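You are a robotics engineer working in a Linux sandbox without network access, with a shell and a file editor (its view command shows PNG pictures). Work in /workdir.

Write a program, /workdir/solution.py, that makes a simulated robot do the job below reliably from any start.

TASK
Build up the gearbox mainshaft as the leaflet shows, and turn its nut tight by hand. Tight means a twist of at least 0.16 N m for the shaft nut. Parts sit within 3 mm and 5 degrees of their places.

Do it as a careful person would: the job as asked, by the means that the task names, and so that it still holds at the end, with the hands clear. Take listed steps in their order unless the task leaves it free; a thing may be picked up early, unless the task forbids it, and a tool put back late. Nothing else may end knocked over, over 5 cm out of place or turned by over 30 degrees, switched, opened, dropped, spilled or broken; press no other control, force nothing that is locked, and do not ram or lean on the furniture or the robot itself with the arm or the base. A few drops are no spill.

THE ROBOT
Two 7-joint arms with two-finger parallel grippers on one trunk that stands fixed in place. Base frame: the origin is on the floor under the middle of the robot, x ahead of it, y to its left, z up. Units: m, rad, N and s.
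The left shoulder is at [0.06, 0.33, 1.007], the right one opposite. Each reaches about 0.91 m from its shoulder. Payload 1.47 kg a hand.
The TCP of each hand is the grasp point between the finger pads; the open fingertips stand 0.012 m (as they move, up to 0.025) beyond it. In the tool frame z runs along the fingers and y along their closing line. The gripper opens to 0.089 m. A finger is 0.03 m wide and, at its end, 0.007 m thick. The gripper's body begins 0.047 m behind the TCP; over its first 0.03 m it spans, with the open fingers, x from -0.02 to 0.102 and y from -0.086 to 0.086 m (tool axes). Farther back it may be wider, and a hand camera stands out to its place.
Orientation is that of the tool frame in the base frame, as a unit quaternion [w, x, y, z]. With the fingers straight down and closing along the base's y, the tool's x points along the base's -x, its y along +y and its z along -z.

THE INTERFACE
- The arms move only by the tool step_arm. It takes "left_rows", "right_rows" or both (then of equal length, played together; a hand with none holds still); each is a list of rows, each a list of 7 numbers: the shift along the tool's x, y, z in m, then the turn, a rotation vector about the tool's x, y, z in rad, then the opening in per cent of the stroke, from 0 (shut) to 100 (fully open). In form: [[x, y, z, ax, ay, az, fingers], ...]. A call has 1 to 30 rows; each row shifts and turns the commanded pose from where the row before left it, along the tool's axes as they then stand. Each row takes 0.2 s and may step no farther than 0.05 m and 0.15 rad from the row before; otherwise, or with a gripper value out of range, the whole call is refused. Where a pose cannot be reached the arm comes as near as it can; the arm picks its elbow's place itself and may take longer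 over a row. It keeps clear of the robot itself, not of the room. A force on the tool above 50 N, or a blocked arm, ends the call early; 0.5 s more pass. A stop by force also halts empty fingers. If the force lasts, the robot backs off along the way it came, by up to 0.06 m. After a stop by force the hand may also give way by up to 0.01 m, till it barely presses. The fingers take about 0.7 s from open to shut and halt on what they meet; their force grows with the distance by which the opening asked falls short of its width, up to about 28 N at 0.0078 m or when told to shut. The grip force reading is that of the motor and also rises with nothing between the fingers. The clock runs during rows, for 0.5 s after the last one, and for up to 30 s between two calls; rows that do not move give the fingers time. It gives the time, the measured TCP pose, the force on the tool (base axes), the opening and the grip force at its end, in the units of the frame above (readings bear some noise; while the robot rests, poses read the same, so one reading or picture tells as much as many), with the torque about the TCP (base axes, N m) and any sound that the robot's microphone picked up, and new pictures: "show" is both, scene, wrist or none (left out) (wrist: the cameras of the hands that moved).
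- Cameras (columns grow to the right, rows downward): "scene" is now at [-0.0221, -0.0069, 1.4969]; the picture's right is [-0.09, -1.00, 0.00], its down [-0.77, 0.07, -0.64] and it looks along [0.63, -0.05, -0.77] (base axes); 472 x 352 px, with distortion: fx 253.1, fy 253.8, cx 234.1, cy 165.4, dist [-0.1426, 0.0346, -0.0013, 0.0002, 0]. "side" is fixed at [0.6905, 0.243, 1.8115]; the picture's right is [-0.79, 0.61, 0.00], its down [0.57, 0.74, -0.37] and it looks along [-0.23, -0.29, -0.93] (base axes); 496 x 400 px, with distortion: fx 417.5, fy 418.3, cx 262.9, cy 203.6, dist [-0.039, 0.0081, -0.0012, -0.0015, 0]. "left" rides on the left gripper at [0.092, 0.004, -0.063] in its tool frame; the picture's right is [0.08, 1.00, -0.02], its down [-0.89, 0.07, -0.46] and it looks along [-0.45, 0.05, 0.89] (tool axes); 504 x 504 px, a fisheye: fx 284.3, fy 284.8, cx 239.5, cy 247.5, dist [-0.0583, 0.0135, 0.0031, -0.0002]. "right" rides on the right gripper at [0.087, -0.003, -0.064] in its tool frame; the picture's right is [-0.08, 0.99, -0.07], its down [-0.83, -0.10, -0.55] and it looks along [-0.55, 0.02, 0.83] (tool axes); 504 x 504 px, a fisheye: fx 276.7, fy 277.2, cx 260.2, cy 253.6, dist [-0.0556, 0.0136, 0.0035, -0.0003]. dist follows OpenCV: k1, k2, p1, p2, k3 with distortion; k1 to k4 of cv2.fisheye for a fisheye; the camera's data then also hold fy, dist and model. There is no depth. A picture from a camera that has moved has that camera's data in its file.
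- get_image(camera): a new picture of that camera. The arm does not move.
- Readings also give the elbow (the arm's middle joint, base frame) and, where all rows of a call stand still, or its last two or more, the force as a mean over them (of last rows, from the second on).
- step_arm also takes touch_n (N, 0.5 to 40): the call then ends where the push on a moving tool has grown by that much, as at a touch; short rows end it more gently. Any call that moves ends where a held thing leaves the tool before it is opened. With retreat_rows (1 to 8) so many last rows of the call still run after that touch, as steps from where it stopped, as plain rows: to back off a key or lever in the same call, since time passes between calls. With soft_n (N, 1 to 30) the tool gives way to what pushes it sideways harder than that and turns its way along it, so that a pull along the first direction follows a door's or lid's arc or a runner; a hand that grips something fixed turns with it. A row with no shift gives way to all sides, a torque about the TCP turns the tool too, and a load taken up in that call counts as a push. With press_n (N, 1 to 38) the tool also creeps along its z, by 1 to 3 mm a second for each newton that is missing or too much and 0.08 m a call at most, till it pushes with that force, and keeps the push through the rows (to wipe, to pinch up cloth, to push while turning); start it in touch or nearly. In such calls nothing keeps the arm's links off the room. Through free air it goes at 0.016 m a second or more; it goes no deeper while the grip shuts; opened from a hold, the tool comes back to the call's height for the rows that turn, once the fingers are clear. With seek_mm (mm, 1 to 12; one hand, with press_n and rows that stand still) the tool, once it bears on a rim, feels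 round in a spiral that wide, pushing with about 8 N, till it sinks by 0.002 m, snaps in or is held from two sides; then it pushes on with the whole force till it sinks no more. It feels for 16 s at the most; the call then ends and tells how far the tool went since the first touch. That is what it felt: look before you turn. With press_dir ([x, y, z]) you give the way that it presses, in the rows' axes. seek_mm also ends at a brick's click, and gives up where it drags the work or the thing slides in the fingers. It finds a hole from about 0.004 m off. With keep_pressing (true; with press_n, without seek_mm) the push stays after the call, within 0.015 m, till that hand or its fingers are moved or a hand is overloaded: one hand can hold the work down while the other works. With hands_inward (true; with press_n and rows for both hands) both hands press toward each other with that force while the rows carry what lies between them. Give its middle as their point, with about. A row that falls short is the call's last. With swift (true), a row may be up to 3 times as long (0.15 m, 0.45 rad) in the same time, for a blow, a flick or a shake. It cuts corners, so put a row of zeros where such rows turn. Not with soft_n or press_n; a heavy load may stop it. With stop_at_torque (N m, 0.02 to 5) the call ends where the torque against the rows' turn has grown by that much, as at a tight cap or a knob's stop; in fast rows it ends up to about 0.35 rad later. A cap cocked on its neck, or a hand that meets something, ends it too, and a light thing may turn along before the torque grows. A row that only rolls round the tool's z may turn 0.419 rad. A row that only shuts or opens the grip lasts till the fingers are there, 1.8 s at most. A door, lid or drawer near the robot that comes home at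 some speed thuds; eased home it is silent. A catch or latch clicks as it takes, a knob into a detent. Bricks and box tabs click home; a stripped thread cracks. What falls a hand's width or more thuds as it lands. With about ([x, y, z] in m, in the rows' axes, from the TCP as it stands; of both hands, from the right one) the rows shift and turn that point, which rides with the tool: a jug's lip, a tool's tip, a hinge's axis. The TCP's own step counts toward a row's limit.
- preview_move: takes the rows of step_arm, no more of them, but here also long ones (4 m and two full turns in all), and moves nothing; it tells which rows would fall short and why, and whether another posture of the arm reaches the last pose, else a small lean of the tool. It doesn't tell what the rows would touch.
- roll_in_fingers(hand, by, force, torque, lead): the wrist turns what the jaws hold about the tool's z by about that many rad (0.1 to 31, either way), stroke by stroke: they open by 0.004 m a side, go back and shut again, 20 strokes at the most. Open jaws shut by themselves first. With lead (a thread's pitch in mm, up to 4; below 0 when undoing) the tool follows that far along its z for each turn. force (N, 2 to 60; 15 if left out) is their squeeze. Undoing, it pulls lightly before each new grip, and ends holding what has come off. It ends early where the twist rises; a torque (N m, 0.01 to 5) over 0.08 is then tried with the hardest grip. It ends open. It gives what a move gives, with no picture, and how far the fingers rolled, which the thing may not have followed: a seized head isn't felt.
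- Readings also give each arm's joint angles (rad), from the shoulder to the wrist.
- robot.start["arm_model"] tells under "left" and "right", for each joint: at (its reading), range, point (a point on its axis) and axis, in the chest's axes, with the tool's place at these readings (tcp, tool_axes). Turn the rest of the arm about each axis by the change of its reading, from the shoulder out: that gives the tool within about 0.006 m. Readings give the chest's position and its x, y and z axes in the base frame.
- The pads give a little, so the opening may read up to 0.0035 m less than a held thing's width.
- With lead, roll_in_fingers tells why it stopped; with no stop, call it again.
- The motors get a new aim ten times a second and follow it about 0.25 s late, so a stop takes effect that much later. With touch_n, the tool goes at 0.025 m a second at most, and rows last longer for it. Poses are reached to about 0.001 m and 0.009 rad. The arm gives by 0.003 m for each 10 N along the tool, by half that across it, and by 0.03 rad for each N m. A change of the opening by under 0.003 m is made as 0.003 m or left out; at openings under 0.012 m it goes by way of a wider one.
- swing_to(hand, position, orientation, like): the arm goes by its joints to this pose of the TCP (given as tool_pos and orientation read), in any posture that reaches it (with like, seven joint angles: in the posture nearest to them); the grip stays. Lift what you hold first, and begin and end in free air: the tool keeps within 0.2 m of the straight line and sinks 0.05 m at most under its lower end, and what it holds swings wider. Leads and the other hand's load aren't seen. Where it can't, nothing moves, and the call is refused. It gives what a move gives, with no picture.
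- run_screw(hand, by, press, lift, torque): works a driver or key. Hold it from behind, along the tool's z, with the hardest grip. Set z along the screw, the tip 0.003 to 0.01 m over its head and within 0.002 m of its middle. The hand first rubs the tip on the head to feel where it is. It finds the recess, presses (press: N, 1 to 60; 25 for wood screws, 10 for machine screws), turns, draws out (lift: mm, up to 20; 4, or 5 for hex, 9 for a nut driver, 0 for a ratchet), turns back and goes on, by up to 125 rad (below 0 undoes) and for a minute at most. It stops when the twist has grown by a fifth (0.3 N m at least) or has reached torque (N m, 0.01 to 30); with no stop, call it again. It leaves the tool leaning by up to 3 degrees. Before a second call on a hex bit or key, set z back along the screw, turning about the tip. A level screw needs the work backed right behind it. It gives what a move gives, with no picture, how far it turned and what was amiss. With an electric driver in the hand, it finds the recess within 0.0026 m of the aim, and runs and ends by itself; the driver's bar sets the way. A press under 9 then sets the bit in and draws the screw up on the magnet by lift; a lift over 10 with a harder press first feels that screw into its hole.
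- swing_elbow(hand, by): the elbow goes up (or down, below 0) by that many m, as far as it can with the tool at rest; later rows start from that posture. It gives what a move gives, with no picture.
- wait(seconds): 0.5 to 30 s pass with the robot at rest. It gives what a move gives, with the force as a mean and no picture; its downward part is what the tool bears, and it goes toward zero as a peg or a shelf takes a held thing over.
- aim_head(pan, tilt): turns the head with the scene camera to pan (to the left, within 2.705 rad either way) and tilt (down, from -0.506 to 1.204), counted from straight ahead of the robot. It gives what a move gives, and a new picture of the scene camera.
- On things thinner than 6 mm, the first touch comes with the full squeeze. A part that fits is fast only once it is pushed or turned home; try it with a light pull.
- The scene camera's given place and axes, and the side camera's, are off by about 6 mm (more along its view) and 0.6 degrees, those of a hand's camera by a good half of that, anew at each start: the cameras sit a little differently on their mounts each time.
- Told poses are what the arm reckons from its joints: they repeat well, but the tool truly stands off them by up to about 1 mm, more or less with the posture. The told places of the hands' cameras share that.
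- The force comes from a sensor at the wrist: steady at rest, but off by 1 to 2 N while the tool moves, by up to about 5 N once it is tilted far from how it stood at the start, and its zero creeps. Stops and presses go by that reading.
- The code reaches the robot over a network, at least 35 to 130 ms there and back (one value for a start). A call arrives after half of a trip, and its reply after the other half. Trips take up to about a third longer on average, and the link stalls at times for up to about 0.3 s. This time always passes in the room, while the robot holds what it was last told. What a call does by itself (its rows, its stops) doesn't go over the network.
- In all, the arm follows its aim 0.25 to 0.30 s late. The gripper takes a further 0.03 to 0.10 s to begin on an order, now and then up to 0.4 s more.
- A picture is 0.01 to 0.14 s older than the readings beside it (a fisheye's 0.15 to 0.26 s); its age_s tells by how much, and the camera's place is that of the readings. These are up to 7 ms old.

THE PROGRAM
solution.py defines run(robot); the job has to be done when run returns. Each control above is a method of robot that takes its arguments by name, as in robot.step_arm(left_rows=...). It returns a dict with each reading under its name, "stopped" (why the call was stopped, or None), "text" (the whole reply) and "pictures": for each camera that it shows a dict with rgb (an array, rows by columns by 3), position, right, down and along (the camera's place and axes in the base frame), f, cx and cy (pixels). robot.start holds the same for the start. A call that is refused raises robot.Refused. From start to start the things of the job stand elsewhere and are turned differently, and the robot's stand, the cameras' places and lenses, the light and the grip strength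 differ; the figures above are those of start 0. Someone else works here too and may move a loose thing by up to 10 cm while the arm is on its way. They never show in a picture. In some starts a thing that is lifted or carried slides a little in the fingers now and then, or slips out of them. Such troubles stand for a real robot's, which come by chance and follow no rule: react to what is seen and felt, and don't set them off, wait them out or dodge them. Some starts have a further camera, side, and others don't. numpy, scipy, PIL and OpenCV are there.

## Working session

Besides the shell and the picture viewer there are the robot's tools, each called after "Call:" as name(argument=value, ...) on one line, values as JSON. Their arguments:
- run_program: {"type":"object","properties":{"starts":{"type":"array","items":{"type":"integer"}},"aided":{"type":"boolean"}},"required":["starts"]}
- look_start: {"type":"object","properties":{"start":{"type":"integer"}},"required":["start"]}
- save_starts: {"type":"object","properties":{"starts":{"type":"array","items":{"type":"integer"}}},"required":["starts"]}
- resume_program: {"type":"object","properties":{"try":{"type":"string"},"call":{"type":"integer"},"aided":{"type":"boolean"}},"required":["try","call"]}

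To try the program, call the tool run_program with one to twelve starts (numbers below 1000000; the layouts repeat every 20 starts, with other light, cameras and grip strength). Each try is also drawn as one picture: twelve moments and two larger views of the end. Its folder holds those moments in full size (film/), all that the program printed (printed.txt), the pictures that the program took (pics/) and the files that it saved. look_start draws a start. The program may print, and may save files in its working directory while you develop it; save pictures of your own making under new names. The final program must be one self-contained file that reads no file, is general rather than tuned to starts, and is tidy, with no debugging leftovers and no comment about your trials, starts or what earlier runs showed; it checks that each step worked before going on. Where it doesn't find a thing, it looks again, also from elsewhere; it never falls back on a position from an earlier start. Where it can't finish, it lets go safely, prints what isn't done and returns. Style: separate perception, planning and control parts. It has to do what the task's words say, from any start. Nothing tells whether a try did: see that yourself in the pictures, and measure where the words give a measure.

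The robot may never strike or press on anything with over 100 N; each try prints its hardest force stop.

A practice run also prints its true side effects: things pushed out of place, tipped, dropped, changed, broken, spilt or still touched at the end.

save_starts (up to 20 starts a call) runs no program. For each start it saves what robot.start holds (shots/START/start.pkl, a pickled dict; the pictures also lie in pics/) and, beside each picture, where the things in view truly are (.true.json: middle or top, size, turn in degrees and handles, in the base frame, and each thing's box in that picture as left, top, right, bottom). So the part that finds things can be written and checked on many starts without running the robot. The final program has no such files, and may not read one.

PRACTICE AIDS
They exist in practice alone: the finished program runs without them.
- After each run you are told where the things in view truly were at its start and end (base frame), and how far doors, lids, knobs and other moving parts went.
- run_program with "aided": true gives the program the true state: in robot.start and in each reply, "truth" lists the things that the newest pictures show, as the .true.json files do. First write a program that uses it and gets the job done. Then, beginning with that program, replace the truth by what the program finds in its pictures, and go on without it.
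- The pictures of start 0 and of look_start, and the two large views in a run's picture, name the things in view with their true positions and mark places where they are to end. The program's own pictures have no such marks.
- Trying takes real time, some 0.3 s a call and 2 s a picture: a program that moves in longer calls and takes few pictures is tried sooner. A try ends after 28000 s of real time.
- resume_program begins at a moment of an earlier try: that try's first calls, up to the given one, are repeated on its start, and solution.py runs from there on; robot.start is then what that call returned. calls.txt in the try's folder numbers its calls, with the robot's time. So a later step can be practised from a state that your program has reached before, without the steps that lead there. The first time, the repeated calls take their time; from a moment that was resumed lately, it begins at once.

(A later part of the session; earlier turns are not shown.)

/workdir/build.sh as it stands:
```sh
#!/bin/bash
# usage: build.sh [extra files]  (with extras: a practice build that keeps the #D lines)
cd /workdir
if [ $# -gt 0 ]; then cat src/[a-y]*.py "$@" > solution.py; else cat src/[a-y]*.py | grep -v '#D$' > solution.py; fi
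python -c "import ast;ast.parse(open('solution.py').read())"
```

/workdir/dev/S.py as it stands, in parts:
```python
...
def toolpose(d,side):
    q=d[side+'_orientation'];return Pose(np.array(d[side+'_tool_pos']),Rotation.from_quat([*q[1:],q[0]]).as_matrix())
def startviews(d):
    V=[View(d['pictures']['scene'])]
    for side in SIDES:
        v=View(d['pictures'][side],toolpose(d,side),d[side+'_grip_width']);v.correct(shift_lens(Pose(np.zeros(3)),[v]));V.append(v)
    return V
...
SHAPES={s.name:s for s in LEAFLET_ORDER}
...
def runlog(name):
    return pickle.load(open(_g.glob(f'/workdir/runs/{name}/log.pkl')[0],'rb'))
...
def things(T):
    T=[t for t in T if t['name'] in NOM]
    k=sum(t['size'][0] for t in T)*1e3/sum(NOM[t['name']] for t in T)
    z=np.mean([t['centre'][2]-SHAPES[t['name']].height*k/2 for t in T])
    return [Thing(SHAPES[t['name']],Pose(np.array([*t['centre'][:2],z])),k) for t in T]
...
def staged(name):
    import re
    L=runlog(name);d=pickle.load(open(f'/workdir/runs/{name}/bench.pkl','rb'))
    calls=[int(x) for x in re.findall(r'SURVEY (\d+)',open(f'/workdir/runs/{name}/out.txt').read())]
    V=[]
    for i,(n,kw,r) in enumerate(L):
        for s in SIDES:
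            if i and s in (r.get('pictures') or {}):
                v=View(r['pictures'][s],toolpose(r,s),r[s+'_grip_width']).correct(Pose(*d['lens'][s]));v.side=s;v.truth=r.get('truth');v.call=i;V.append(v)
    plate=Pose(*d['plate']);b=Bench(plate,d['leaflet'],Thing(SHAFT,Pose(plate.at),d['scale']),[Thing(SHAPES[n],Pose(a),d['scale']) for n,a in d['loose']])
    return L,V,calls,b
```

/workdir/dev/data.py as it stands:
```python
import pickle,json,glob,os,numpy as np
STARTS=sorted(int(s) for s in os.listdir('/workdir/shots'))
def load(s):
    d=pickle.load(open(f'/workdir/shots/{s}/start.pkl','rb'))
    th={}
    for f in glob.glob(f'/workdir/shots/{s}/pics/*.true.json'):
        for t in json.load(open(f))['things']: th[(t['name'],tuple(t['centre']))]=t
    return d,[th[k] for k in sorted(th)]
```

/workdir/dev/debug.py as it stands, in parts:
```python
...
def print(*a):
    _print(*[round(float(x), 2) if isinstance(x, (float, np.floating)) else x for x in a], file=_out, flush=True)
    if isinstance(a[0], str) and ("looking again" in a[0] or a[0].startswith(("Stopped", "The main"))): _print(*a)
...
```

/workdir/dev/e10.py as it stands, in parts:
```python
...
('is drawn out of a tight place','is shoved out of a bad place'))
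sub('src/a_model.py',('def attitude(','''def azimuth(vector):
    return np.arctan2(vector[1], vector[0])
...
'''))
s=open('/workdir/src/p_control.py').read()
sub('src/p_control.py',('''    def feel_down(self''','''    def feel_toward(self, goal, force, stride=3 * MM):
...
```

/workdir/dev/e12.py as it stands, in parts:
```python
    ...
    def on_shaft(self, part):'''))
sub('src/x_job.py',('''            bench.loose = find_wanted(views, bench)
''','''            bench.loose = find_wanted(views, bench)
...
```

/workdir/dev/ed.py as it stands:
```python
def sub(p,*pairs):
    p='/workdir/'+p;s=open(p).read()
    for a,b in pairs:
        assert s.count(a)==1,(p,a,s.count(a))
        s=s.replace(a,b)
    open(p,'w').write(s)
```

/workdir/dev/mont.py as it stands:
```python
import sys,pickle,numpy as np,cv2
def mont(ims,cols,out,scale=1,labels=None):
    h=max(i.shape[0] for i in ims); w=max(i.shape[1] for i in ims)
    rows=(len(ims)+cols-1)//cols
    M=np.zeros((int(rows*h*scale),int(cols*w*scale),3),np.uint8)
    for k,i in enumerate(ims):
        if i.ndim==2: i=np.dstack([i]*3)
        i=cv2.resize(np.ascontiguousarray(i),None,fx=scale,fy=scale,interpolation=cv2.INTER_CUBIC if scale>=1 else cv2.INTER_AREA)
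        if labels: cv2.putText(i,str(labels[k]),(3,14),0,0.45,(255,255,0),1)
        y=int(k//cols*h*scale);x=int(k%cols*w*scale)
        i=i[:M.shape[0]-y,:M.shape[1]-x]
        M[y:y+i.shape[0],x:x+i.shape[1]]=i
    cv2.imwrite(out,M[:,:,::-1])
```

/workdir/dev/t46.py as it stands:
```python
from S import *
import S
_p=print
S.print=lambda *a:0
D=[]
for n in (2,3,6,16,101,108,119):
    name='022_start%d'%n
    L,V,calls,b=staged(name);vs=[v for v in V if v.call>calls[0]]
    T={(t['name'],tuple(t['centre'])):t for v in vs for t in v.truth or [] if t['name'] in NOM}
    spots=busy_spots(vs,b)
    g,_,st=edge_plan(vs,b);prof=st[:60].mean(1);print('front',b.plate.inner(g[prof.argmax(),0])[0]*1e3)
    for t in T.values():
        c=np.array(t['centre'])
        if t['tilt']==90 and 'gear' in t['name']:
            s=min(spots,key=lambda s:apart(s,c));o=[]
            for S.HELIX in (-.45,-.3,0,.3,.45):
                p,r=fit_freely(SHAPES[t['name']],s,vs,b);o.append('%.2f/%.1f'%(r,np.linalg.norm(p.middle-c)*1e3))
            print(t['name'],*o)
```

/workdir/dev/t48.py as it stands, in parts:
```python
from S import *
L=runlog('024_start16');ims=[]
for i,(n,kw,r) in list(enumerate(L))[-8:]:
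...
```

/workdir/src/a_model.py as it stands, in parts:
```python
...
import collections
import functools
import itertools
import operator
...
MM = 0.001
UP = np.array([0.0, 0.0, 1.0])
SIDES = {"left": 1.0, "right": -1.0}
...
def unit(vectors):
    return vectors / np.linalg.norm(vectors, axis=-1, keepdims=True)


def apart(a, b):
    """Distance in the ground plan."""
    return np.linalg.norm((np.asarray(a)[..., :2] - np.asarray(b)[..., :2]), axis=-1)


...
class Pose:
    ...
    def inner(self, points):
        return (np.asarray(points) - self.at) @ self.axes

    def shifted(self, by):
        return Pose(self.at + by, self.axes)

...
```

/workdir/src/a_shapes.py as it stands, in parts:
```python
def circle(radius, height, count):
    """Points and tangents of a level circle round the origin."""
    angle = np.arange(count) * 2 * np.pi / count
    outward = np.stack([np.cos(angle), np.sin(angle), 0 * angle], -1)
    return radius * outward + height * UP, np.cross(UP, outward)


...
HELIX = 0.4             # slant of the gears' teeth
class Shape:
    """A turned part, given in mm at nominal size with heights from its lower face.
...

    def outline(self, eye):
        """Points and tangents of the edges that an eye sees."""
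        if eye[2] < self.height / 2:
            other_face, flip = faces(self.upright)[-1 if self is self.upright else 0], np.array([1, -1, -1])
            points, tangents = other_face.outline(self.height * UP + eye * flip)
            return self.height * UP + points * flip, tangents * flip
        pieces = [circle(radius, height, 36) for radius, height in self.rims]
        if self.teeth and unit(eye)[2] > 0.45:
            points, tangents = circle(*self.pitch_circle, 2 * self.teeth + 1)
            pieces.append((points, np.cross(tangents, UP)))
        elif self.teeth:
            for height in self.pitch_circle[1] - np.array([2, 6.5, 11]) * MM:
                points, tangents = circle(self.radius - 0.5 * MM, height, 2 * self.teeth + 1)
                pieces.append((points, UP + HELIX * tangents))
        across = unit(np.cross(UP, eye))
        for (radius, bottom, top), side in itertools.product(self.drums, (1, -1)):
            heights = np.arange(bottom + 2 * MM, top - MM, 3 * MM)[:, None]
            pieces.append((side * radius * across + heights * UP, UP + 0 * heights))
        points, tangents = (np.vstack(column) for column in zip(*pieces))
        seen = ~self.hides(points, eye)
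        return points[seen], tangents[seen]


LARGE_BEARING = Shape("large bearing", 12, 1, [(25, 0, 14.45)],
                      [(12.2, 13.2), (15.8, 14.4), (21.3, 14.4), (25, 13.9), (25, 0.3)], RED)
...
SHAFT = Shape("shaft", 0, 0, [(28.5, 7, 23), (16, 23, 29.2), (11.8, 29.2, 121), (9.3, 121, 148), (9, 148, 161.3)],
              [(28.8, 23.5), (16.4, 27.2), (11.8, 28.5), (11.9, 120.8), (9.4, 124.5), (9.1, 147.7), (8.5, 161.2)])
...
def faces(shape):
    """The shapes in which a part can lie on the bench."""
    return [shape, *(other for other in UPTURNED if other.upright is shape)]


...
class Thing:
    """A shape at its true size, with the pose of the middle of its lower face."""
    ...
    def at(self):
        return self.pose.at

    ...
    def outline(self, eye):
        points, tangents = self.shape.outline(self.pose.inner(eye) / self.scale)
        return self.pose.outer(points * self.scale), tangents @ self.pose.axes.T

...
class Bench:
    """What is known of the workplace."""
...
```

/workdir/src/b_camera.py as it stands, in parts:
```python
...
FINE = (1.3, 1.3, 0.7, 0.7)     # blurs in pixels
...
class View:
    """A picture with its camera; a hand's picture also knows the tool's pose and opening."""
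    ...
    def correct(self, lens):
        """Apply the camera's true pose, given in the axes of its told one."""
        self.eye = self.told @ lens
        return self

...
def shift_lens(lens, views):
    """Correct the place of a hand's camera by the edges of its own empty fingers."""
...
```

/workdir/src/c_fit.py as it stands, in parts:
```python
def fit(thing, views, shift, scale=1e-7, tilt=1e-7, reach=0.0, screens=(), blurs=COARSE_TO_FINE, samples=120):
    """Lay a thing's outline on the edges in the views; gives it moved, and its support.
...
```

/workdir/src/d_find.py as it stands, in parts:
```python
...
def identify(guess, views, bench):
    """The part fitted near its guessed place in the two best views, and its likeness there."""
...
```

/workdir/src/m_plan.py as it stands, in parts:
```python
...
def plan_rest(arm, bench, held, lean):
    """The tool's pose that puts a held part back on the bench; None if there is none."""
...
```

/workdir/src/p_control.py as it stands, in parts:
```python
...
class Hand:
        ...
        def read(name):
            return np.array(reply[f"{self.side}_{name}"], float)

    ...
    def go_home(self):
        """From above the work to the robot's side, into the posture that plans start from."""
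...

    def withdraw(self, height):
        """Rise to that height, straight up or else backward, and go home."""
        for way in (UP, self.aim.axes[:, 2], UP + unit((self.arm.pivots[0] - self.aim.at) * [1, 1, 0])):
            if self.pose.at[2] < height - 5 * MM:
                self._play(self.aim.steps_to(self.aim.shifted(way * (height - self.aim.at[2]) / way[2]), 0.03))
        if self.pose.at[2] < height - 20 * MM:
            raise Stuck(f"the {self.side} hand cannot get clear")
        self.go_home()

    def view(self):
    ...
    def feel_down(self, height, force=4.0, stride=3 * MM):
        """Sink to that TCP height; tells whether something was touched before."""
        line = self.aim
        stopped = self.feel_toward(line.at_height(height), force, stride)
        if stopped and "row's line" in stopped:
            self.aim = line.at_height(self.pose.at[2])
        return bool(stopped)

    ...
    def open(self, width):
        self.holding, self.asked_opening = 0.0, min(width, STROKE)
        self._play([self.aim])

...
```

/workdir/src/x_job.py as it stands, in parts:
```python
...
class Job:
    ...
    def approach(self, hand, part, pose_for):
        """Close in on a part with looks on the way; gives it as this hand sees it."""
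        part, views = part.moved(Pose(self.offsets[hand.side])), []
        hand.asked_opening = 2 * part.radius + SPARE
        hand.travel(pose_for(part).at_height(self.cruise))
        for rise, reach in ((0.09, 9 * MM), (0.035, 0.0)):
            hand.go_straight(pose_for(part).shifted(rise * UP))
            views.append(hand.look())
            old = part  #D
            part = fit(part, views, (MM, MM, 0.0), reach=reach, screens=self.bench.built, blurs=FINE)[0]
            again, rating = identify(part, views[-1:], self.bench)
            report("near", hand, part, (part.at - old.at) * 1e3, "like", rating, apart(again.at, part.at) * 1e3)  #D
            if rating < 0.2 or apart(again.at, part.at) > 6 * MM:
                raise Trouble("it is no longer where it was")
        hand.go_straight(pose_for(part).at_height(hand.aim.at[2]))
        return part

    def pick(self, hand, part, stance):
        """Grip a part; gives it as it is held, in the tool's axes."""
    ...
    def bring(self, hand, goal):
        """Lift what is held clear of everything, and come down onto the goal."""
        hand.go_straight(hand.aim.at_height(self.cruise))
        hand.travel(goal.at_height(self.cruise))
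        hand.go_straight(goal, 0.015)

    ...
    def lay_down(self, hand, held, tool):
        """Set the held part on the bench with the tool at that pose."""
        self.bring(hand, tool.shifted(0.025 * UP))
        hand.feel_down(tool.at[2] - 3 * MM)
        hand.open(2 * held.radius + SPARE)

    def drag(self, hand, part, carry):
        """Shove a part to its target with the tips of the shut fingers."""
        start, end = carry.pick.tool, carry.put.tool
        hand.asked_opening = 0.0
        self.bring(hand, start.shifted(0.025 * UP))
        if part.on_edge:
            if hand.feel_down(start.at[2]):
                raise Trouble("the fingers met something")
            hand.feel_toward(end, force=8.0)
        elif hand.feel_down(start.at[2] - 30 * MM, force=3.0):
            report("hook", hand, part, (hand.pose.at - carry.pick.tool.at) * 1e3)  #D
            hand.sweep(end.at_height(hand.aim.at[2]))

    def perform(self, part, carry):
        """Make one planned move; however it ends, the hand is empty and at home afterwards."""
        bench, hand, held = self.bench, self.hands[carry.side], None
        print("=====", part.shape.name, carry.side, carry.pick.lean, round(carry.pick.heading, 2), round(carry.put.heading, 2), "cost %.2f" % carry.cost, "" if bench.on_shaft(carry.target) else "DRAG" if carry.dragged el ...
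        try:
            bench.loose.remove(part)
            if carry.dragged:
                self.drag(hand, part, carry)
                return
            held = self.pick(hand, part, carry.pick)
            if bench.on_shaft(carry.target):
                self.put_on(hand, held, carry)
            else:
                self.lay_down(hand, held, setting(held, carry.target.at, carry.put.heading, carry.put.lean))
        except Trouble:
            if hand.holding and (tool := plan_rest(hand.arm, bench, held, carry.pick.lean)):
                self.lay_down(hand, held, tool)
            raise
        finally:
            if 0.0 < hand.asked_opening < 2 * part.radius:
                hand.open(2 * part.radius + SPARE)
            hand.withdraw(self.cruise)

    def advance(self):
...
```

View /workdir/dev/o.png

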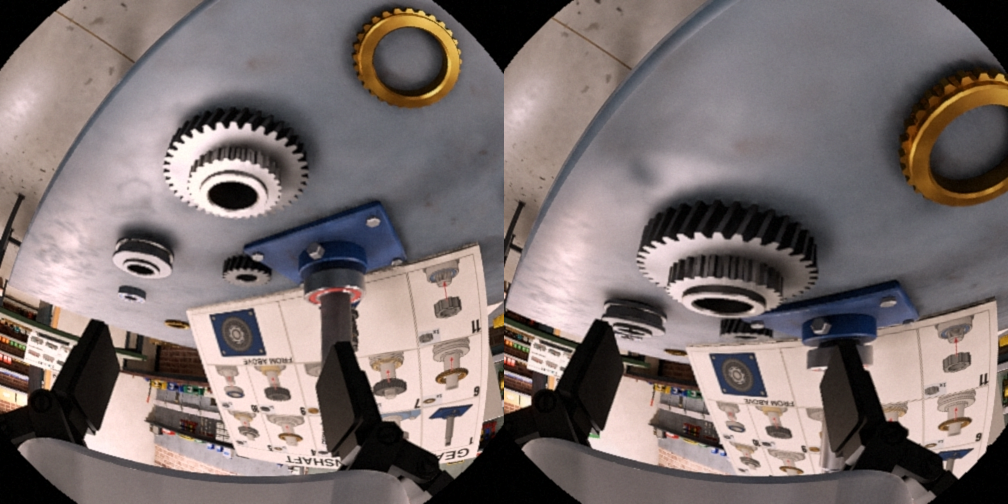

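```bash
cd /workdir/dev && cat > t49.py <<'E'
from S import *
import S,re,sys
src=open('/workdir/src/a_shapes.py').read()
import textwrap
code=textwrap.dedent(src[src.index('    def outline(self, eye):'):src.index('LARGE_BEARING = ')])
def setv(th):
    d={};exec(code.replace('> 0.45','> %g'%th),S.__dict__,d);Shape.outline=d['outline']
R={}
for name in [os.path.basename(f) for f in sorted(S._g.glob('/workdir/runs/019_*'))]+['024_start16']:
    out=open(f'/workdir/runs/{name}/out.txt').read();L=runlog(name)
    lens={s:shift_lens(Pose(np.zeros(3)),[View(L[0][2]['pictures'][s],toolpose(L[0][2],s),L[0][2][s+'_grip_width'])]) for s in SIDES}
    P=things(L[0][2]['truth'])
    for m in re.finditer(r'===== (\w+ gear) (\w+) (0.63|0.3) .*\n\s+near\[(\d+)\].*\n\s+near\[(\d+)\].*like (\S+)',out):
        n,s,lean,a,b_,like=m.groups();vs=[]
        for i in (int(a),int(b_)):
            r=L[i][2]
            if 'pictures' in r: vs.append(View(r['pictures'][s],toolpose(r,s),r[s+'_grip_width']).correct(lens[s]))
        t=[t for t in r.get('truth') or [] if t['name']==n]
        if len(vs)<2 or not t: continue
        th=Thing(SHAPES[n],Pose(np.array([*t[0]['centre'][:2],P[0].at[2]])),P[0].scale);bench=Bench(None,None,Thing(SHAFT,Pose(np.zeros(3))))
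        o=[]
        for k in (0.45,0.0):
            setv(k);p=fit(th,vs,(MM,MM,0),blurs=FINE)[0];q,sup=fit(p,vs[-1:],(MM,MM,0),blurs=FINE);again,rating=identify(p,vs[-1:],bench)
            o.append('err %.1f sup %.2f like %.2f'%(apart(p.at,th.at)*1e3,sup,rating))
        if lean=='0.63': print(name[9:],n,'el %.2f'%unit(vs[-1].eye.at-th.at)[2],like,'|',' | '.join(o))
E
python t49.py
```

```text
200 large gear el 0.45 0.5 | err 1.0 sup 0.39 like 0.47 | err 1.0 sup 0.51 like 0.52
201 large gear el 0.45 0.43 | err 2.3 sup 0.43 like 0.41 | err 2.2 sup 0.43 like 0.41
202 large gear el 0.42 0.46 | err 1.6 sup 0.30 like 0.38 | err 1.6 sup 0.37 like 0.42
203 large gear el 0.47 0.47 | err 1.1 sup 0.46 like 0.44 | err 1.1 sup 0.46 like 0.44
204 large gear el 0.47 0.47 | err 1.1 sup 0.44 like 0.46 | err 1.1 sup 0.44 like 0.46
206 large gear el 0.44 0.52 | err 1.0 sup 0.34 like 0.40 | err 1.0 sup 0.51 like 0.52
207 large gear el 0.45 0.4 | err 0.8 sup 0.45 like 0.38 | err 0.8 sup 0.45 like 0.39
207 large gear el 0.46 0.41 | err 1.0 sup 0.40 like 0.39 | err 1.0 sup 0.40 like 0.39
207 large gear el 0.46 0.43 | err 0.5 sup 0.47 like 0.40 | err 0.5 sup 0.47 like 0.40
209 large gear el 0.44 0.49 | err 0.9 sup 0.28 like 0.32 | err 0.7 sup 0.41 like 0.39
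210 large gear el 0.36 0.06 | err 1.3 sup 0.36 like 0.42 | err 1.0 sup 0.46 like 0.49
210 large gear el 0.47 0.5 | err 0.4 sup 0.45 like 0.50 | err 0.4 sup 0.45 like 0.50
211 large gear el 0.42 0.48 | err 1.1 sup 0.33 like 0.41 | err 1.1 sup 0.46 like 0.46
217 large gear el 0.46 0.48 | err 0.5 sup 0.50 like 0.52 | err 0.5 sup 0.50 like 0.52
16 large gear el 0.44 0.14 | err 1.6 sup 0.16 like 0.14 | err 1.4 sup 0.23 like 0.23
16 large gear el 0.44 0.14 | err 1.8 sup 0.25 like 0.17 | err 1.6 sup 0.24 like 0.23
16 large gear el 0.44 0.15 | err 2.0 sup 0.25 like 0.16 | err 1.7 sup 0.26 like 0.23
16 large gear el 0.44 0.14 | err 2.5 sup 0.23 like 0.24 | err 1.9 sup 0.24 like 0.23
```

```bash
cd /workdir/dev && cat > e13.py <<'E'
from ed import sub
s=open('/workdir/src/a_shapes.py').read()
sub('src/a_shapes.py',(s[s.index('    def outline(self, eye):'):s.index('        across = unit(np.cross(UP, eye))')],'''    def outline(self, eye, on_edge):
        """Points and tangents of the edges that an eye sees."""
        if eye[2] < self.height / 2 and on_edge:
            other_face, flip = faces(self.upright)[-1 if self is self.upright else 0], np.array([1, -1, -1])
            points, tangents = other_face.outline(self.height * UP + eye * flip, on_edge)
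            return self.height * UP + points * flip, tangents * flip
        pieces = [circle(radius, height, 36) for radius, height in self.rims]
        if self.teeth and on_edge:
            for height in self.pitch_circle[1] - np.array([2, 6.5, 11]) * MM:
                points, tangents = circle(self.radius - 0.5 * MM, height, 2 * self.teeth + 1)
                pieces.append((points, UP + HELIX * tangents))
        elif self.teeth:
            points, tangents = circle(*self.pitch_circle, 2 * self.teeth + 1)
            pieces.append((points, np.cross(tangents, UP)))
'''),('self.shape.outline(self.pose.inner(eye) / self.scale)','self.shape.outline(self.pose.inner(eye) / self.scale, self.on_edge)'))
sub('src/p_control.py',('''    def withdraw(self, height):
        """Rise to that height, straight up or else backward, and go home."""''','''    def rise(self, height):
        """Get up to that height, straight or else backward."""'''),
('''cannot get clear")
        self.go_home()
''','''cannot get clear")
'''))
sub('src/x_job.py',('''            if hand.holding and (tool := plan_rest(hand.arm, bench, held, carry.pick.lean)):
                self.lay_down(hand, held, tool)
''','''            if hand.holding:
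                self.put_back(hand, held, carry.pick.lean)
'''),('''            hand.withdraw(self.cruise)
''','''            hand.rise(self.cruise)
            hand.go_home()
'''),
('''    def drag(self, hand''','''    def put_back(self, hand, held, lean):
        """Lower the held part onto a free place or, failing that, onto what is below it."""
        if tool := plan_rest(hand.arm, self.bench, held, lean):
            with contextlib.suppress(Trouble, Stuck):
                hand.rise(self.cruise)
                self.bring(hand, tool.shifted(0.025 * UP))
        if hand.holding:
            hand.feel_down(self.bench.height)

    def drag(self, hand'''))
sub('src/a_model.py',('import functools\n','import contextlib\nimport functools\n'))
E
python e13.py; python t46.py | grep -v front; cd ../runs; grep -h "near\[" 019_*/out.txt 02[34]_*/out.txt | awk '{for(i=1;i<=NF;i++) if($i=="like" && ($(i+1)<0.36 || $(i+2)>2)) print}' | sed 's/  */ /g' | cut -c1-100 | grep -v "like 0.1[45] 0\." ; grep -h "near\[" 019_*/out.txt 02[34]_*/out.txt | wc -l; head -n 4 024_start16/out.txt 023_start16/out.txt
```

```text
large gear 0.29/1.1 0.31/1.2 0.34/0.8 0.34/0.9 0.34/0.9
small gear 0.24/2.4 0.27/2.4 0.32/2.3 0.35/2.4 0.35/2.4
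large gear 0.18/1.6 0.21/1.6 0.25/1.6 0.27/1.6 0.27/1.5
small gear 0.22/7.1 0.23/7.1 0.27/1.3 0.29/2.8 0.31/3.0
 near[175] TRUE [-0.5 0.1 0.4] 0 | [-0.7 -0.4 -0. ] like 0.44 2.41
 near[191] TRUE [-94.8 11. 0.5] 0 | [-0.3 -0.3 0. ] like -0.38 29.72
 near[187] TRUE [0.4 0. 3. ] 168 | [-0.2 -0.2 0. ] like 0.23 2.68
 near[215] TRUE [ 5.6 4. -1.1] 0 | [-4.6 5. -0. ] like 0.64 5.96
 near[217] TRUE [ 5.7 4.6 -1.1] 0 | [-0.6 -0. -0. ] like 0.66 6.45
 near[251] TRUE [ 4.9 3.9 -1.1] 0 | [-4.5 4.2 -0. ] like 0.63 5.64
 near[253] TRUE [ 5.5 4. -1.1] 0 | [-0.2 0.7 -0. ] like 0.7 6.17
 near[126] TRUE [-20.5 82.5 -1.1] 0 | [-0. -0. 0.] like -0.29 24.75
 near[349] TRUE [-1.7 0.8 1.4] 0 | [ 0.7 -0.1 -0. ] like 0.34 1.39
 near[386] TRUE [-1.4 0.6 0.9] 0 | [ 0.4 -0. 0. ] like 0.34 1.37
 near[37] TRUE [25.7 45.4 0.1] 0 | [0. 0. 0.] like -0.41 28.97
 near[199] TRUE [-21.6 51.6 -0.5] 0 | [ 0. -0. -0.] like -0.31 26.07
 near[115] TRUE [ 1.6 0. -0.4] 0 | [-0.1 0.3 -0. ] like 0.38 2.24
 near[65] TRUE [35.3 42.9 -0.1] 0 | [ 0.1 0.3 -0. ] like 0.06 17.61
 near[124] TRUE [ 3. -4.6 -1.1] 0 | [-1.2 5.7 0. ] like 0.72 6.39
 near[157] TRUE [ 1.7 -5.1 -1.1] 0 | [-1.6 5.4 0. ] like 0.71 6.14
 near[82] TRUE [ 4.5 0.6 -2.1] 0 | [-1.1 0.2 -0. ] like 0.35 0.8
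 near[118] TRUE [ 1.5 -0.5 0.3] 0 | [ 0.4 0.4 -0. ] like 0.3 0.84
 near[77] TRUE [29.6 41.9 0.5] 0 | [ 0. -0. 0.] like -0.34 23.76
 near[314] TRUE [-0.5 0.9 0.5] 5 | [-0.1 -0.2 -0. ] like 0.34 0.1
 near[282] TRUE [0.2 0.2 0.2] 0 | [ 0.1 0.2 -0. ] like 0.31 0.03
 near[284] TRUE [ 0.2 -0.1 0.2] 0 | [ 0.2 0.2 -0. ] like 0.33 0.07
 near[125] TRUE [ 18. -60.7 -0.7] 0 | [ 0. -0.1 -0. ] like 0.06 17.14
 near[371] TRUE [-1.3 0.1 1.2] 0 | [ 0.2 -0.5 -0. ] like 0.37 2.96
 near[599] TRUE [ 1.8 0.1 -0.9] 180 | [-0.1 -0.6 -0. ] like 0.28 0.29
 near[116] TRUE [ 1.1 -0.6 1.1] 0 | [ 2.8 0.6 -0. ] like 0.34 0.01
 near[281] TRUE [ 2.5 -2.8 1.8] 0 | [-2.3 2.5 -0. ] like 0.13 0.62
 near[351] TRUE [-0.4 -3.1 1.8] 0 | [0.1 0.7 0. ] like 0.14 2.5
 near[425] TRUE [-1.5 1.1 4.2] 13 | [ 1.3 1.6 -0. ] like 0.24 14.52
 near[460] TRUE [-0.2 1.3 4.2] 13 | [ 0.5 0.5 -0. ] like 0.23 2.74
 near[533] TRUE [-0.1 0. 0.3] 180 | [-0.3 0.5 0. ] like 0.28 0.01
 near[658] [ 0.4 0. -0. ] like 0.25 0.63
576
==> 024_start16/out.txt <==
bench [ 578.1 -132.6  734.6] 0.99 0.44 [734.6 735.1 732.8 734.9 733.9 735.  733.3 734.  734.8 735.4]
bench [ 579.  -132.1  731.3] 1.0 0.44 [734.1 734.7 732.9 733.4 733.6 733.2 737.2 732.3 735.5 733.7]
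shaft [ 578.8 -132.1  733.7] 0.99 {'left': array([-0.1, -1.2,  1.8]), 'right': array([-0.1,  0.5,  0.1])} 10
STAGE large bearing part True

==> 023_start16/out.txt <==
bench [ 578.3 -132.5  734.1] 0.99 0.45 [734.7 734.8 732.8 734.6 733.  733.8 733.4 736.1 735.4 734.8]
bench [ 579.4 -132.   730.3] 1.01 0.43 [734.  733.9 732.2 732.3 732.8 732.3 737.5 731.9 735.7 732.8]
shaft [ 579.2 -132.   732.8] 0.99 {'left': array([-0.3, -1.3,  2.3]), 'right': array([-0.2,  0.6,  0.3])} 10
STAGE large bearing plate True
```

```bash
cd /workdir/runs; grep -E "near\[(215|251|124|157)\].*like 0.(6[34] 5|7[12] 6)" 019_*/out.txt 02[34]_*/out.txt | cut -c1-40; grep -B3 -A22 "near\[425\] TRUE \[-1.5" 02[34]_*/out.txt -h | cut -c1-160; cd ..; sed -i 's/if rating < 0.2 or apart(again/if rating < 0.1 or apart(again/' src/x_job.py; ./build.sh dev/debug.py
```

```text
019_start201/out.txt:    near[215] TRUE 
019_start201/out.txt:    near[251] TRUE 
019_start217/out.txt:    near[124] TRUE 
019_start217/out.txt:    near[157] TRUE 
  CHOSE err [0.4 4.4 3.9] tilt 13 0  z 0.0
===== synchro hub left 0.63 0.87 0.17 cost 0.90  call 421
    near[423] TRUE [0.6 1.1 4.2] 13 | [0.9 2.9 0. ] like 0.37 0.03
    near[425] TRUE [-1.5  1.1  4.2] 13 | [ 1.3  1.6 -0. ] like 0.24 14.52
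synchro hub: it is no longer where it was; looking again
stock 7 of 7
  CHOSE err [0.2 0.9 3.9] tilt 13 0  z -0.0
===== synchro hub left 0.63 0.87 0.17 cost 0.90  call 456
    near[458] TRUE [0.4 1.2 4.2] 13 | [ 0.8 -0.5 -0. ] like 0.37 0.02
    near[460] TRUE [-0.2  1.3  4.2] 13 | [ 0.5  0.5 -0. ] like 0.23 2.74
    shut[464] TRUE [-0.4 -0.1  4.2] 13 | w 0.87 inhand [ 4.9 -0.3 -0.3] [1.6 0.1] 0.28
    over[468] TRUE [-0.7 -0.6  4.3] 13 | inhand [10.4 -0.6  0.7] [ 4.8 -3.8] 0.31 shaft [1. 0. 0.] 0.57
      gap 36.1 F [ 0.4 -1.  -1.2]
      gap 36.0 F [-1.  -0.2  0.3]
      [472 1050s] stopped in row 2 (left hand): it sank and bears again, or is held from two sides; the commanded pose is now th 
      seek 28.0 F [ 0.2 -0.4  2.2]
      gap 28.0 F [ 0.5 -0.3  1.8]
      [475 1061s] stopped in row 2 (left hand): it sank and bears again, or is held from two sides; the commanded pose is now th 
      seek -4.6 F [-0.2 -0.1  1.9]
      wiggle -5.6 F [ 0.3 -0.7  2. ]
    end [ 0.5  0.3 -5.6]
    seat[481] TRUE [-0.1 -0.3 -0.2] 0 | [-0.   0.  -0.7] tilt 0.15 0.4 0.4
STAGE synchro ring plate True
===== synchro ring left 0.0 0.87 -1.4 cost 1.01 RELAY call 485
    near[487] TRUE [-0.2  0.9  0.3] 180 | [ 0.6  0.6 -0. ] like 0.66 0.03
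    near[489] TRUE [-0.4  0.8  0.3] 180 | [-0.   0.2 -0. ] like 0.62 0.12
```

Call:
run_program(starts=[205,208,212,213,214,215,216,218,219,236], aided=true)

```text
start 205: the program ran to its end; ended at 759 s after 317 calls; force stops 0; side effects: none; picture: runs/025_start205/film.png
truly, at the start (base frame, m): large bearing middle [0.447, 0.251, 0.749], turned -162.0 degrees; large gear middle [0.408, 0.085, 0.754], turned -100.0 degrees; synchro hub middle [0.403, -0.054, 0.754], turned 130.0 degrees; medium gear middle [0.435, -0.156, 0.753], turned 15.0 degrees; bronze spacer middle [0.322, 0.426, 0.748], turned 15.0 degrees; small gear middle [0.492, -0.082, 0.749], turned -35.0 degrees; small bearing middle [0.335, 0.054, 0.748], turned 108.0 degrees; synchro ring middle [0.589, -0.27, 0.746], turned 168.0 degrees; synchro ring middle [0.495, -0.365, 0.746], turned 100.0 degrees; shaft nut middle [0.609, -0.18, 0.748], turned 97.0 degrees
truly, at the end (base frame, m): large bearing middle [0.508, 0.009, 0.778], turned 160.0 degrees; large gear middle [0.508, 0.009, 0.797], turned 172.0 degrees; synchro hub middle [0.508, 0.009, 0.821], turned 138.0 degrees; medium gear middle [0.509, 0.009, 0.843], turned 44.0 degrees; bronze spacer middle [0.508, 0.008, 0.859], turned -73.0 degrees; small gear middle [0.509, 0.009, 0.871], turned -55.0 degrees; small bearing middle [0.509, 0.009, 0.884], turned 107.0 degrees; synchro ring middle [0.508, 0.009, 0.809], turned -130.0 degrees; synchro ring middle [0.509, 0.008, 0.832], turned 170.0 degrees; shaft nut middle [0.508, 0.009, 0.896], turned 82.0 degrees
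small bearing: it slipped out of the fingers; looking again
The mainshaft is built up and its nut is tight.

start 208: the program ran to its end; ended at 705 s after 270 calls; force stops 0; side effects: none; picture: runs/025_start208/film.png
truly, at the start (base frame, m): large bearing middle [0.372, 0.117, 0.75], turned 85.0 degrees; large gear middle [0.609, -0.044, 0.755], turned -103.0 degrees; synchro hub middle [0.405, 0.339, 0.754], turned 165.0 degrees; medium gear middle [0.444, -0.056, 0.753], turned -168.0 degrees; bronze spacer middle [0.435, 0.129, 0.748], turned 139.0 degrees; small gear middle [0.568, -0.13, 0.749], turned -60.0 degrees; small bearing middle [0.45, -0.284, 0.748], turned 19.0 degrees; synchro ring middle [0.641, -0.335, 0.746], turned 34.0 degrees; synchro ring middle [0.608, -0.188, 0.746], turned 173.0 degrees; shaft nut middle [0.533, 0.156, 0.749], turned 159.0 degrees
truly, at the end (base frame, m): large bearing middle [0.527, 0.064, 0.778], turned -33.0 degrees; large gear middle [0.526, 0.064, 0.798], turned -124.0 degrees; synchro hub middle [0.527, 0.064, 0.822], turned 91.0 degrees; medium gear middle [0.527, 0.064, 0.844], turned -164.0 degrees; bronze spacer middle [0.527, 0.064, 0.86], turned 125.0 degrees; small gear middle [0.527, 0.064, 0.872], turned -41.0 degrees; small bearing middle [0.527, 0.064, 0.885], turned 68.0 degrees; synchro ring middle [0.526, 0.063, 0.833], turned 92.0 degrees; synchro ring middle [0.526, 0.064, 0.81], turned -140.0 degrees; shaft nut middle [0.526, 0.064, 0.897], turned -19.0 degrees
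The mainshaft is built up and its nut is tight.

start 212: the program ran to its end; ended at 1303 s after 541 calls; force stops 0; side effects: gs ring0 on the floor; picture: runs/025_start212/film.png
truly, at the start (base frame, m): large bearing middle [0.485, 0.162, 0.755], turned -98.0 degrees; large gear middle [0.368, -0.238, 0.76], turned -63.0 degrees; synchro hub middle [0.544, -0.397, 0.76], turned 85.0 degrees; medium gear middle [0.363, 0.004, 0.758], turned 90.0 degrees; bronze spacer middle [0.445, 0.033, 0.754], turned -56.0 degrees; small gear middle [0.518, 0.081, 0.755], turned 72.0 degrees; small bearing middle [0.377, -0.066, 0.754], turned 54.0 degrees; synchro ring middle [0.554, -0.176, 0.752], turned 110.0 degrees; synchro ring middle [0.704, 0.192, 0.752], turned 109.0 degrees; shaft nut middle [0.449, -0.322, 0.754], turned -138.0 degrees
truly, at the end (base frame, m): 
large bearing: it slipped out of the fingers; looking again
large bearing: it may not be home; looking again
synchro ring: it slipped out of the fingers; looking again
synchro ring: it is out of reach; looking again
synchro ring: it is out of reach; looking again
synchro ring: it is out of reach; looking again
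synchro ring: it is out of reach; looking again
The mainshaft is built up and its nut is tight.

start 213: the program ran to its end; ended at 660 s after 276 calls; force stops 0; side effects: none; picture: runs/025_start213/film.png
truly, at the start (base frame, m): large bearing middle [0.401, 0.325, 0.756], turned 94.0 degrees; large gear middle [0.427, 0.106, 0.761], turned 15.0 degrees; synchro hub middle [0.332, 0.059, 0.76], turned -50.0 degrees; medium gear middle [0.381, -0.057, 0.759], turned -39.0 degrees; bronze spacer middle [0.545, -0.227, 0.754], turned 161.0 degrees; small gear middle [0.456, -0.128, 0.755], turned 7.0 degrees; small bearing middle [0.456, -0.295, 0.754], turned 117.0 degrees; synchro ring middle [0.375, -0.239, 0.752], turned 136.0 degrees; synchro ring middle [0.403, 0.23, 0.752], turned 175.0 degrees; shaft nut middle [0.665, 0.311, 0.755], turned -9.0 degrees; mainshaft leaflet middle [0.674, 0.012, 0.886], turned -85.0 degrees
truly, at the end (base frame, m): large bearing middle [0.481, -0.005, 0.785], turned 148.0 degrees; large gear middle [0.481, -0.005, 0.806], turned -39.0 degrees; synchro hub middle [0.481, -0.005, 0.831], turned -95.0 degrees; medium gear middle [0.481, -0.005, 0.854], turned -28.0 degrees; bronze spacer middle [0.481, -0.005, 0.871], turned -168.0 degrees; small gear middle [0.481, -0.005, 0.884], turned 26.0 degrees; small bearing middle [0.481, -0.005, 0.896], turned 156.0 degrees; synchro ring middle [0.481, -0.005, 0.819], turned 173.0 degrees; synchro ring middle [0.481, -0.005, 0.843], turned -152.0 degrees; shaft nut middle [0.481, -0.005, 0.91], turned 116.0 degrees
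The mainshaft is built up and its nut is tight.

start 214: the program ran to its end; ended at 732 s after 315 calls; force stops 0; side effects: none; picture: runs/025_start214/film.png
truly, at the start (base frame, m): large bearing middle [0.413, -0.086, 0.752], turned 71.0 degrees; large gear middle [0.382, -0.244, 0.757], turned -18.0 degrees; synchro hub middle [0.623, -0.138, 0.757], turned 72.0 degrees; medium gear middle [0.652, 0.093, 0.756], turned 78.0 degrees; bronze spacer middle [0.429, -0.441, 0.751], turned 97.0 degrees; small gear middle [0.589, 0.214, 0.752], turned 55.0 degrees; small bearing middle [0.495, -0.138, 0.751], turned 104.0 degrees; synchro ring middle [0.522, 0.073, 0.749], turned -86.0 degrees; synchro ring middle [0.492, 0.292, 0.749], turned 41.0 degrees; shaft nut middle [0.61, -0.245, 0.751], turned -108.0 degrees
truly, at the end (base frame, m): large bearing middle [0.554, -0.027, 0.781], turned 59.0 degrees; large gear middle [0.554, -0.027, 0.8], turned 78.0 degrees; synchro hub middle [0.554, -0.027, 0.824], turned 132.0 degrees; medium gear middle [0.554, -0.027, 0.846], turned 58.0 degrees; bronze spacer middle [0.555, -0.027, 0.862], turned 157.0 degrees; small gear middle [0.555, -0.027, 0.874], turned 24.0 degrees; small bearing middle [0.555, -0.027, 0.887], turned 124.0 degrees; synchro ring middle [0.554, -0.027, 0.835], turned -76.0 degrees; synchro ring middle [0.554, -0.027, 0.812], turned -14.0 degrees; shaft nut middle [0.554, -0.027, 0.899], turned -134.0 degrees
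large gear: it is no longer where it was; looking again
The mainshaft is built up and its nut is tight.

start 215: the program ran to its end; ended at 867 s after 348 calls; force stops 0; side effects: none; picture: runs/025_start215/film.png
truly, at the start (base frame, m): large bearing middle [0.49, 0.075, 0.747], turned -41.0 degrees; large gear middle [0.47, 0.204, 0.752], turned 54.0 degrees; synchro hub middle [0.523, -0.087, 0.752], turned -3.0 degrees; medium gear middle [0.557, 0.182, 0.75], turned -75.0 degrees; bronze spacer middle [0.614, -0.278, 0.745], turned -111.0 degrees; small gear middle [0.794, -0.367, 0.746], turned -125.0 degrees; small bearing middle [0.575, -0.205, 0.745], turned 35.0 degrees; synchro ring middle [0.546, -0.418, 0.743], turned 105.0 degrees; synchro ring middle [0.651, 0.045, 0.743], turned 101.0 degrees; shaft nut middle [0.722, 0.287, 0.746], turned -140.0 degrees
truly, at the end (base frame, m): large bearing middle [0.627, -0.086, 0.777], turned -69.0 degrees; large gear middle [0.627, -0.086, 0.797], turned -79.0 degrees; synchro hub middle [0.626, -0.086, 0.822], turned -6.0 degrees; medium gear middle [0.626, -0.086, 0.846], turned -104.0 degrees; bronze spacer middle [0.627, -0.086, 0.863], turned -90.0 degrees; small gear middle [0.626, -0.086, 0.875], turned -95.0 degrees; small bearing middle [0.627, -0.086, 0.888], turned 46.0 degrees; synchro ring middle [0.627, -0.086, 0.81], turned 155.0 degrees; synchro ring middle [0.627, -0.086, 0.834], turned 92.0 degrees; shaft nut middle [0.627, -0.086, 0.902], turned -156.0 degrees
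large bearing: it may not be home; looking again
The mainshaft is built up and its nut is tight.

start 216: the program ran to its end; ended at 1373 s after 593 calls; force stops 0; side effects: none; picture: runs/025_start216/film.png
truly, at the start (base frame, m): large bearing middle [0.444, -0.483, 0.742], turned 141.0 degrees; large gear middle [0.595, -0.039, 0.748], turned -81.0 degrees; synchro hub middle [0.47, -0.254, 0.747], turned -115.0 degrees; medium gear middle [0.606, 0.063, 0.746], turned -61.0 degrees; bronze spacer middle [0.713, 0.127, 0.741], turned 97.0 degrees; small gear middle [0.556, -0.211, 0.742], turned 79.0 degrees; small bearing middle [0.517, -0.397, 0.741], turned -116.0 degrees; synchro ring middle [0.456, -0.01, 0.739], turned -115.0 degrees; synchro ring middle [0.657, -0.507, 0.739], turned -134.0 degrees; shaft nut middle [0.492, 0.124, 0.742], turned 120.0 degrees
truly, at the end (base frame, m): large bearing middle [0.579, -0.133, 0.771], turned -135.0 degrees; large gear middle [0.579, -0.133, 0.791], turned -50.0 degrees; synchro hub middle [0.579, -0.133, 0.815], turned -71.0 degrees; medium gear middle [0.579, -0.132, 0.837], turned -69.0 degrees; bronze spacer middle [0.579, -0.133, 0.854], turned 68.0 degrees; small gear middle [0.579, -0.133, 0.866], turned -72.0 degrees; small bearing middle [0.579, -0.132, 0.878], turned -76.0 degrees; synchro ring middle [0.579, -0.133, 0.803], turned -107.0 degrees; synchro ring middle [0.579, -0.133, 0.827], turned -102.0 degrees; shaft nut middle [0.579, -0.133, 0.891], turned -20.0 degrees
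synchro ring: it slipped out of the fingers; looking again
synchro ring: the fingers did not close on it; looking again
synchro hub: it may not be home; looking again
synchro ring: it slipped out of the fingers; looking again
small gear: the fingers met something; looking again
small gear: the fingers met something; looking again
small gear: the fingers met something; looking again
small gear: the fingers met something; looking again
The mainshaft is built up and its nut is tight.

start 218: the program ran to its end; ended at 721 s after 312 calls; force stops 0; side effects: none; picture: runs/025_start218/film.png
truly, at the start (base frame, m): large bearing middle [0.489, 0.121, 0.754], turned -31.0 degrees; large gear middle [0.541, -0.095, 0.76], turned 136.0 degrees; synchro hub middle [0.385, 0.092, 0.759], turned 127.0 degrees; medium gear middle [0.424, 0.236, 0.758], turned -150.0 degrees; bronze spacer middle [0.528, 0.271, 0.753], turned -98.0 degrees; small gear middle [0.386, -0.17, 0.754], turned -160.0 degrees; small bearing middle [0.588, -0.198, 0.753], turned -43.0 degrees; synchro ring middle [0.434, -0.099, 0.751], turned -178.0 degrees; synchro ring middle [0.334, 0.23, 0.751], turned -106.0 degrees; shaft nut middle [0.463, -0.309, 0.753], turned -87.0 degrees
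truly, at the end (base frame, m): large bearing middle [0.499, 0.001, 0.784], turned -71.0 degrees; large gear middle [0.498, 0.0, 0.804], turned 145.0 degrees; synchro hub middle [0.498, 0.001, 0.829], turned 133.0 degrees; medium gear middle [0.499, 0.0, 0.852], turned 170.0 degrees; bronze spacer middle [0.499, 0.0, 0.868], turned -136.0 degrees; small gear middle [0.499, 0.0, 0.881], turned -139.0 degrees; small bearing middle [0.499, 0.001, 0.894], turned -14.0 degrees; synchro ring middle [0.499, 0.001, 0.817], turned -137.0 degrees; synchro ring middle [0.498, 0.001, 0.841], turned -156.0 degrees; shaft nut middle [0.498, 0.001, 0.907], turned 74.0 degrees
synchro hub: it is no longer where it was; looking again
The mainshaft is built up and its nut is tight.

start 219: the program ran to its end; ended at 891 s after 354 calls; force stops 0; side effects: none; picture: runs/025_start219/film.png
truly, at the start (base frame, m): large bearing middle [0.411, -0.102, 0.747], turned 149.0 degrees; large gear middle [0.612, -0.141, 0.752], turned 75.0 degrees; synchro hub middle [0.362, -0.044, 0.752], turned -140.0 degrees; medium gear middle [0.628, -0.28, 0.75], turned -57.0 degrees; bronze spacer middle [0.469, 0.096, 0.745], turned 134.0 degrees; small gear middle [0.541, -0.253, 0.746], turned -170.0 degrees; small bearing middle [0.346, 0.068, 0.745], turned 18.0 degrees; synchro ring middle [0.432, 0.021, 0.743], turned -73.0 degrees; synchro ring middle [0.375, 0.328, 0.743], turned -82.0 degrees; shaft nut middle [0.465, 0.208, 0.746], turned 113.0 degrees
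truly, at the end (base frame, m): large bearing middle [0.53, -0.016, 0.777], turned -178.0 degrees; large gear middle [0.529, -0.016, 0.797], turned 82.0 degrees; synchro hub middle [0.529, -0.016, 0.822], turned -117.0 degrees; medium gear middle [0.529, -0.016, 0.845], turned -27.0 degrees; bronze spacer middle [0.53, -0.016, 0.862], turned -3.0 degrees; small gear middle [0.529, -0.016, 0.875], turned -139.0 degrees; small bearing middle [0.529, -0.016, 0.888], turned 2.0 degrees; synchro ring middle [0.529, -0.015, 0.834], turned -81.0 degrees; synchro ring middle [0.529, -0.015, 0.81], turned -154.0 degrees; shaft nut middle [0.529, -0.016, 0.901], turned 50.0 degrees
bronze spacer: it slipped out of the fingers; looking again
shaft nut: it slipped out of the fingers; looking again
The mainshaft is built up and its nut is tight.

start 236: the program ran to its end; ended at 1350 s after 622 calls; force stops 0; side effects: none; picture: runs/025_start236/film.png
truly, at the start (base frame, m): large bearing middle [0.444, -0.483, 0.742], turned 141.0 degrees; large gear middle [0.595, -0.039, 0.748], turned -81.0 degrees; synchro hub middle [0.47, -0.254, 0.747], turned -115.0 degrees; medium gear middle [0.606, 0.063, 0.746], turned -61.0 degrees; bronze spacer middle [0.713, 0.127, 0.741], turned 97.0 degrees; small gear middle [0.556, -0.211, 0.742], turned 79.0 degrees; small bearing middle [0.517, -0.397, 0.741], turned -116.0 degrees; synchro ring middle [0.456, -0.01, 0.739], turned -115.0 degrees; synchro ring middle [0.657, -0.507, 0.739], turned -134.0 degrees; shaft nut middle [0.492, 0.124, 0.742], turned 120.0 degrees; mainshaft leaflet middle [0.725, -0.215, 0.859], turned -98.0 degrees
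truly, at the end (base frame, m): large bearing middle [0.579, -0.133, 0.771], turned -130.0 degrees; large gear middle [0.579, -0.132, 0.791], turned -46.0 degrees; synchro hub middle [0.579, -0.133, 0.815], turned -73.0 degrees; medium gear middle [0.579, -0.133, 0.837], turned -70.0 degrees; bronze spacer middle [0.579, -0.133, 0.854], turned 69.0 degrees; small gear middle [0.556, -0.211, 0.742], turned 79.0 degrees; small bearing middle [0.517, -0.397, 0.741], turned -116.0 degrees; synchro ring middle [0.579, -0.133, 0.803], turned -122.0 degrees; synchro ring middle [0.579, -0.133, 0.827], turned -77.0 degrees; shaft nut middle [0.492, 0.124, 0.742], turned 120.0 degrees
synchro hub: it may not be home; looking again
synchro ring: it slipped out of the fingers; looking again
small gear: the fingers met something; looking again
small gear: the fingers met something; looking again
small gear: the fingers met something; looking again
small gear: the fingers met something; looking again
small gear: the fingers met something; looking again
small gear: the fingers met something; looking again
small gear: the fingers met something; looking again
small gear: the fingers met something; looking again
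small gear: the fingers met something; looking again
small gear: the fingers met something; looking again
Stopped: the small gear could not be fitted. Not done: small gear, small bearing, shaft nut.
```

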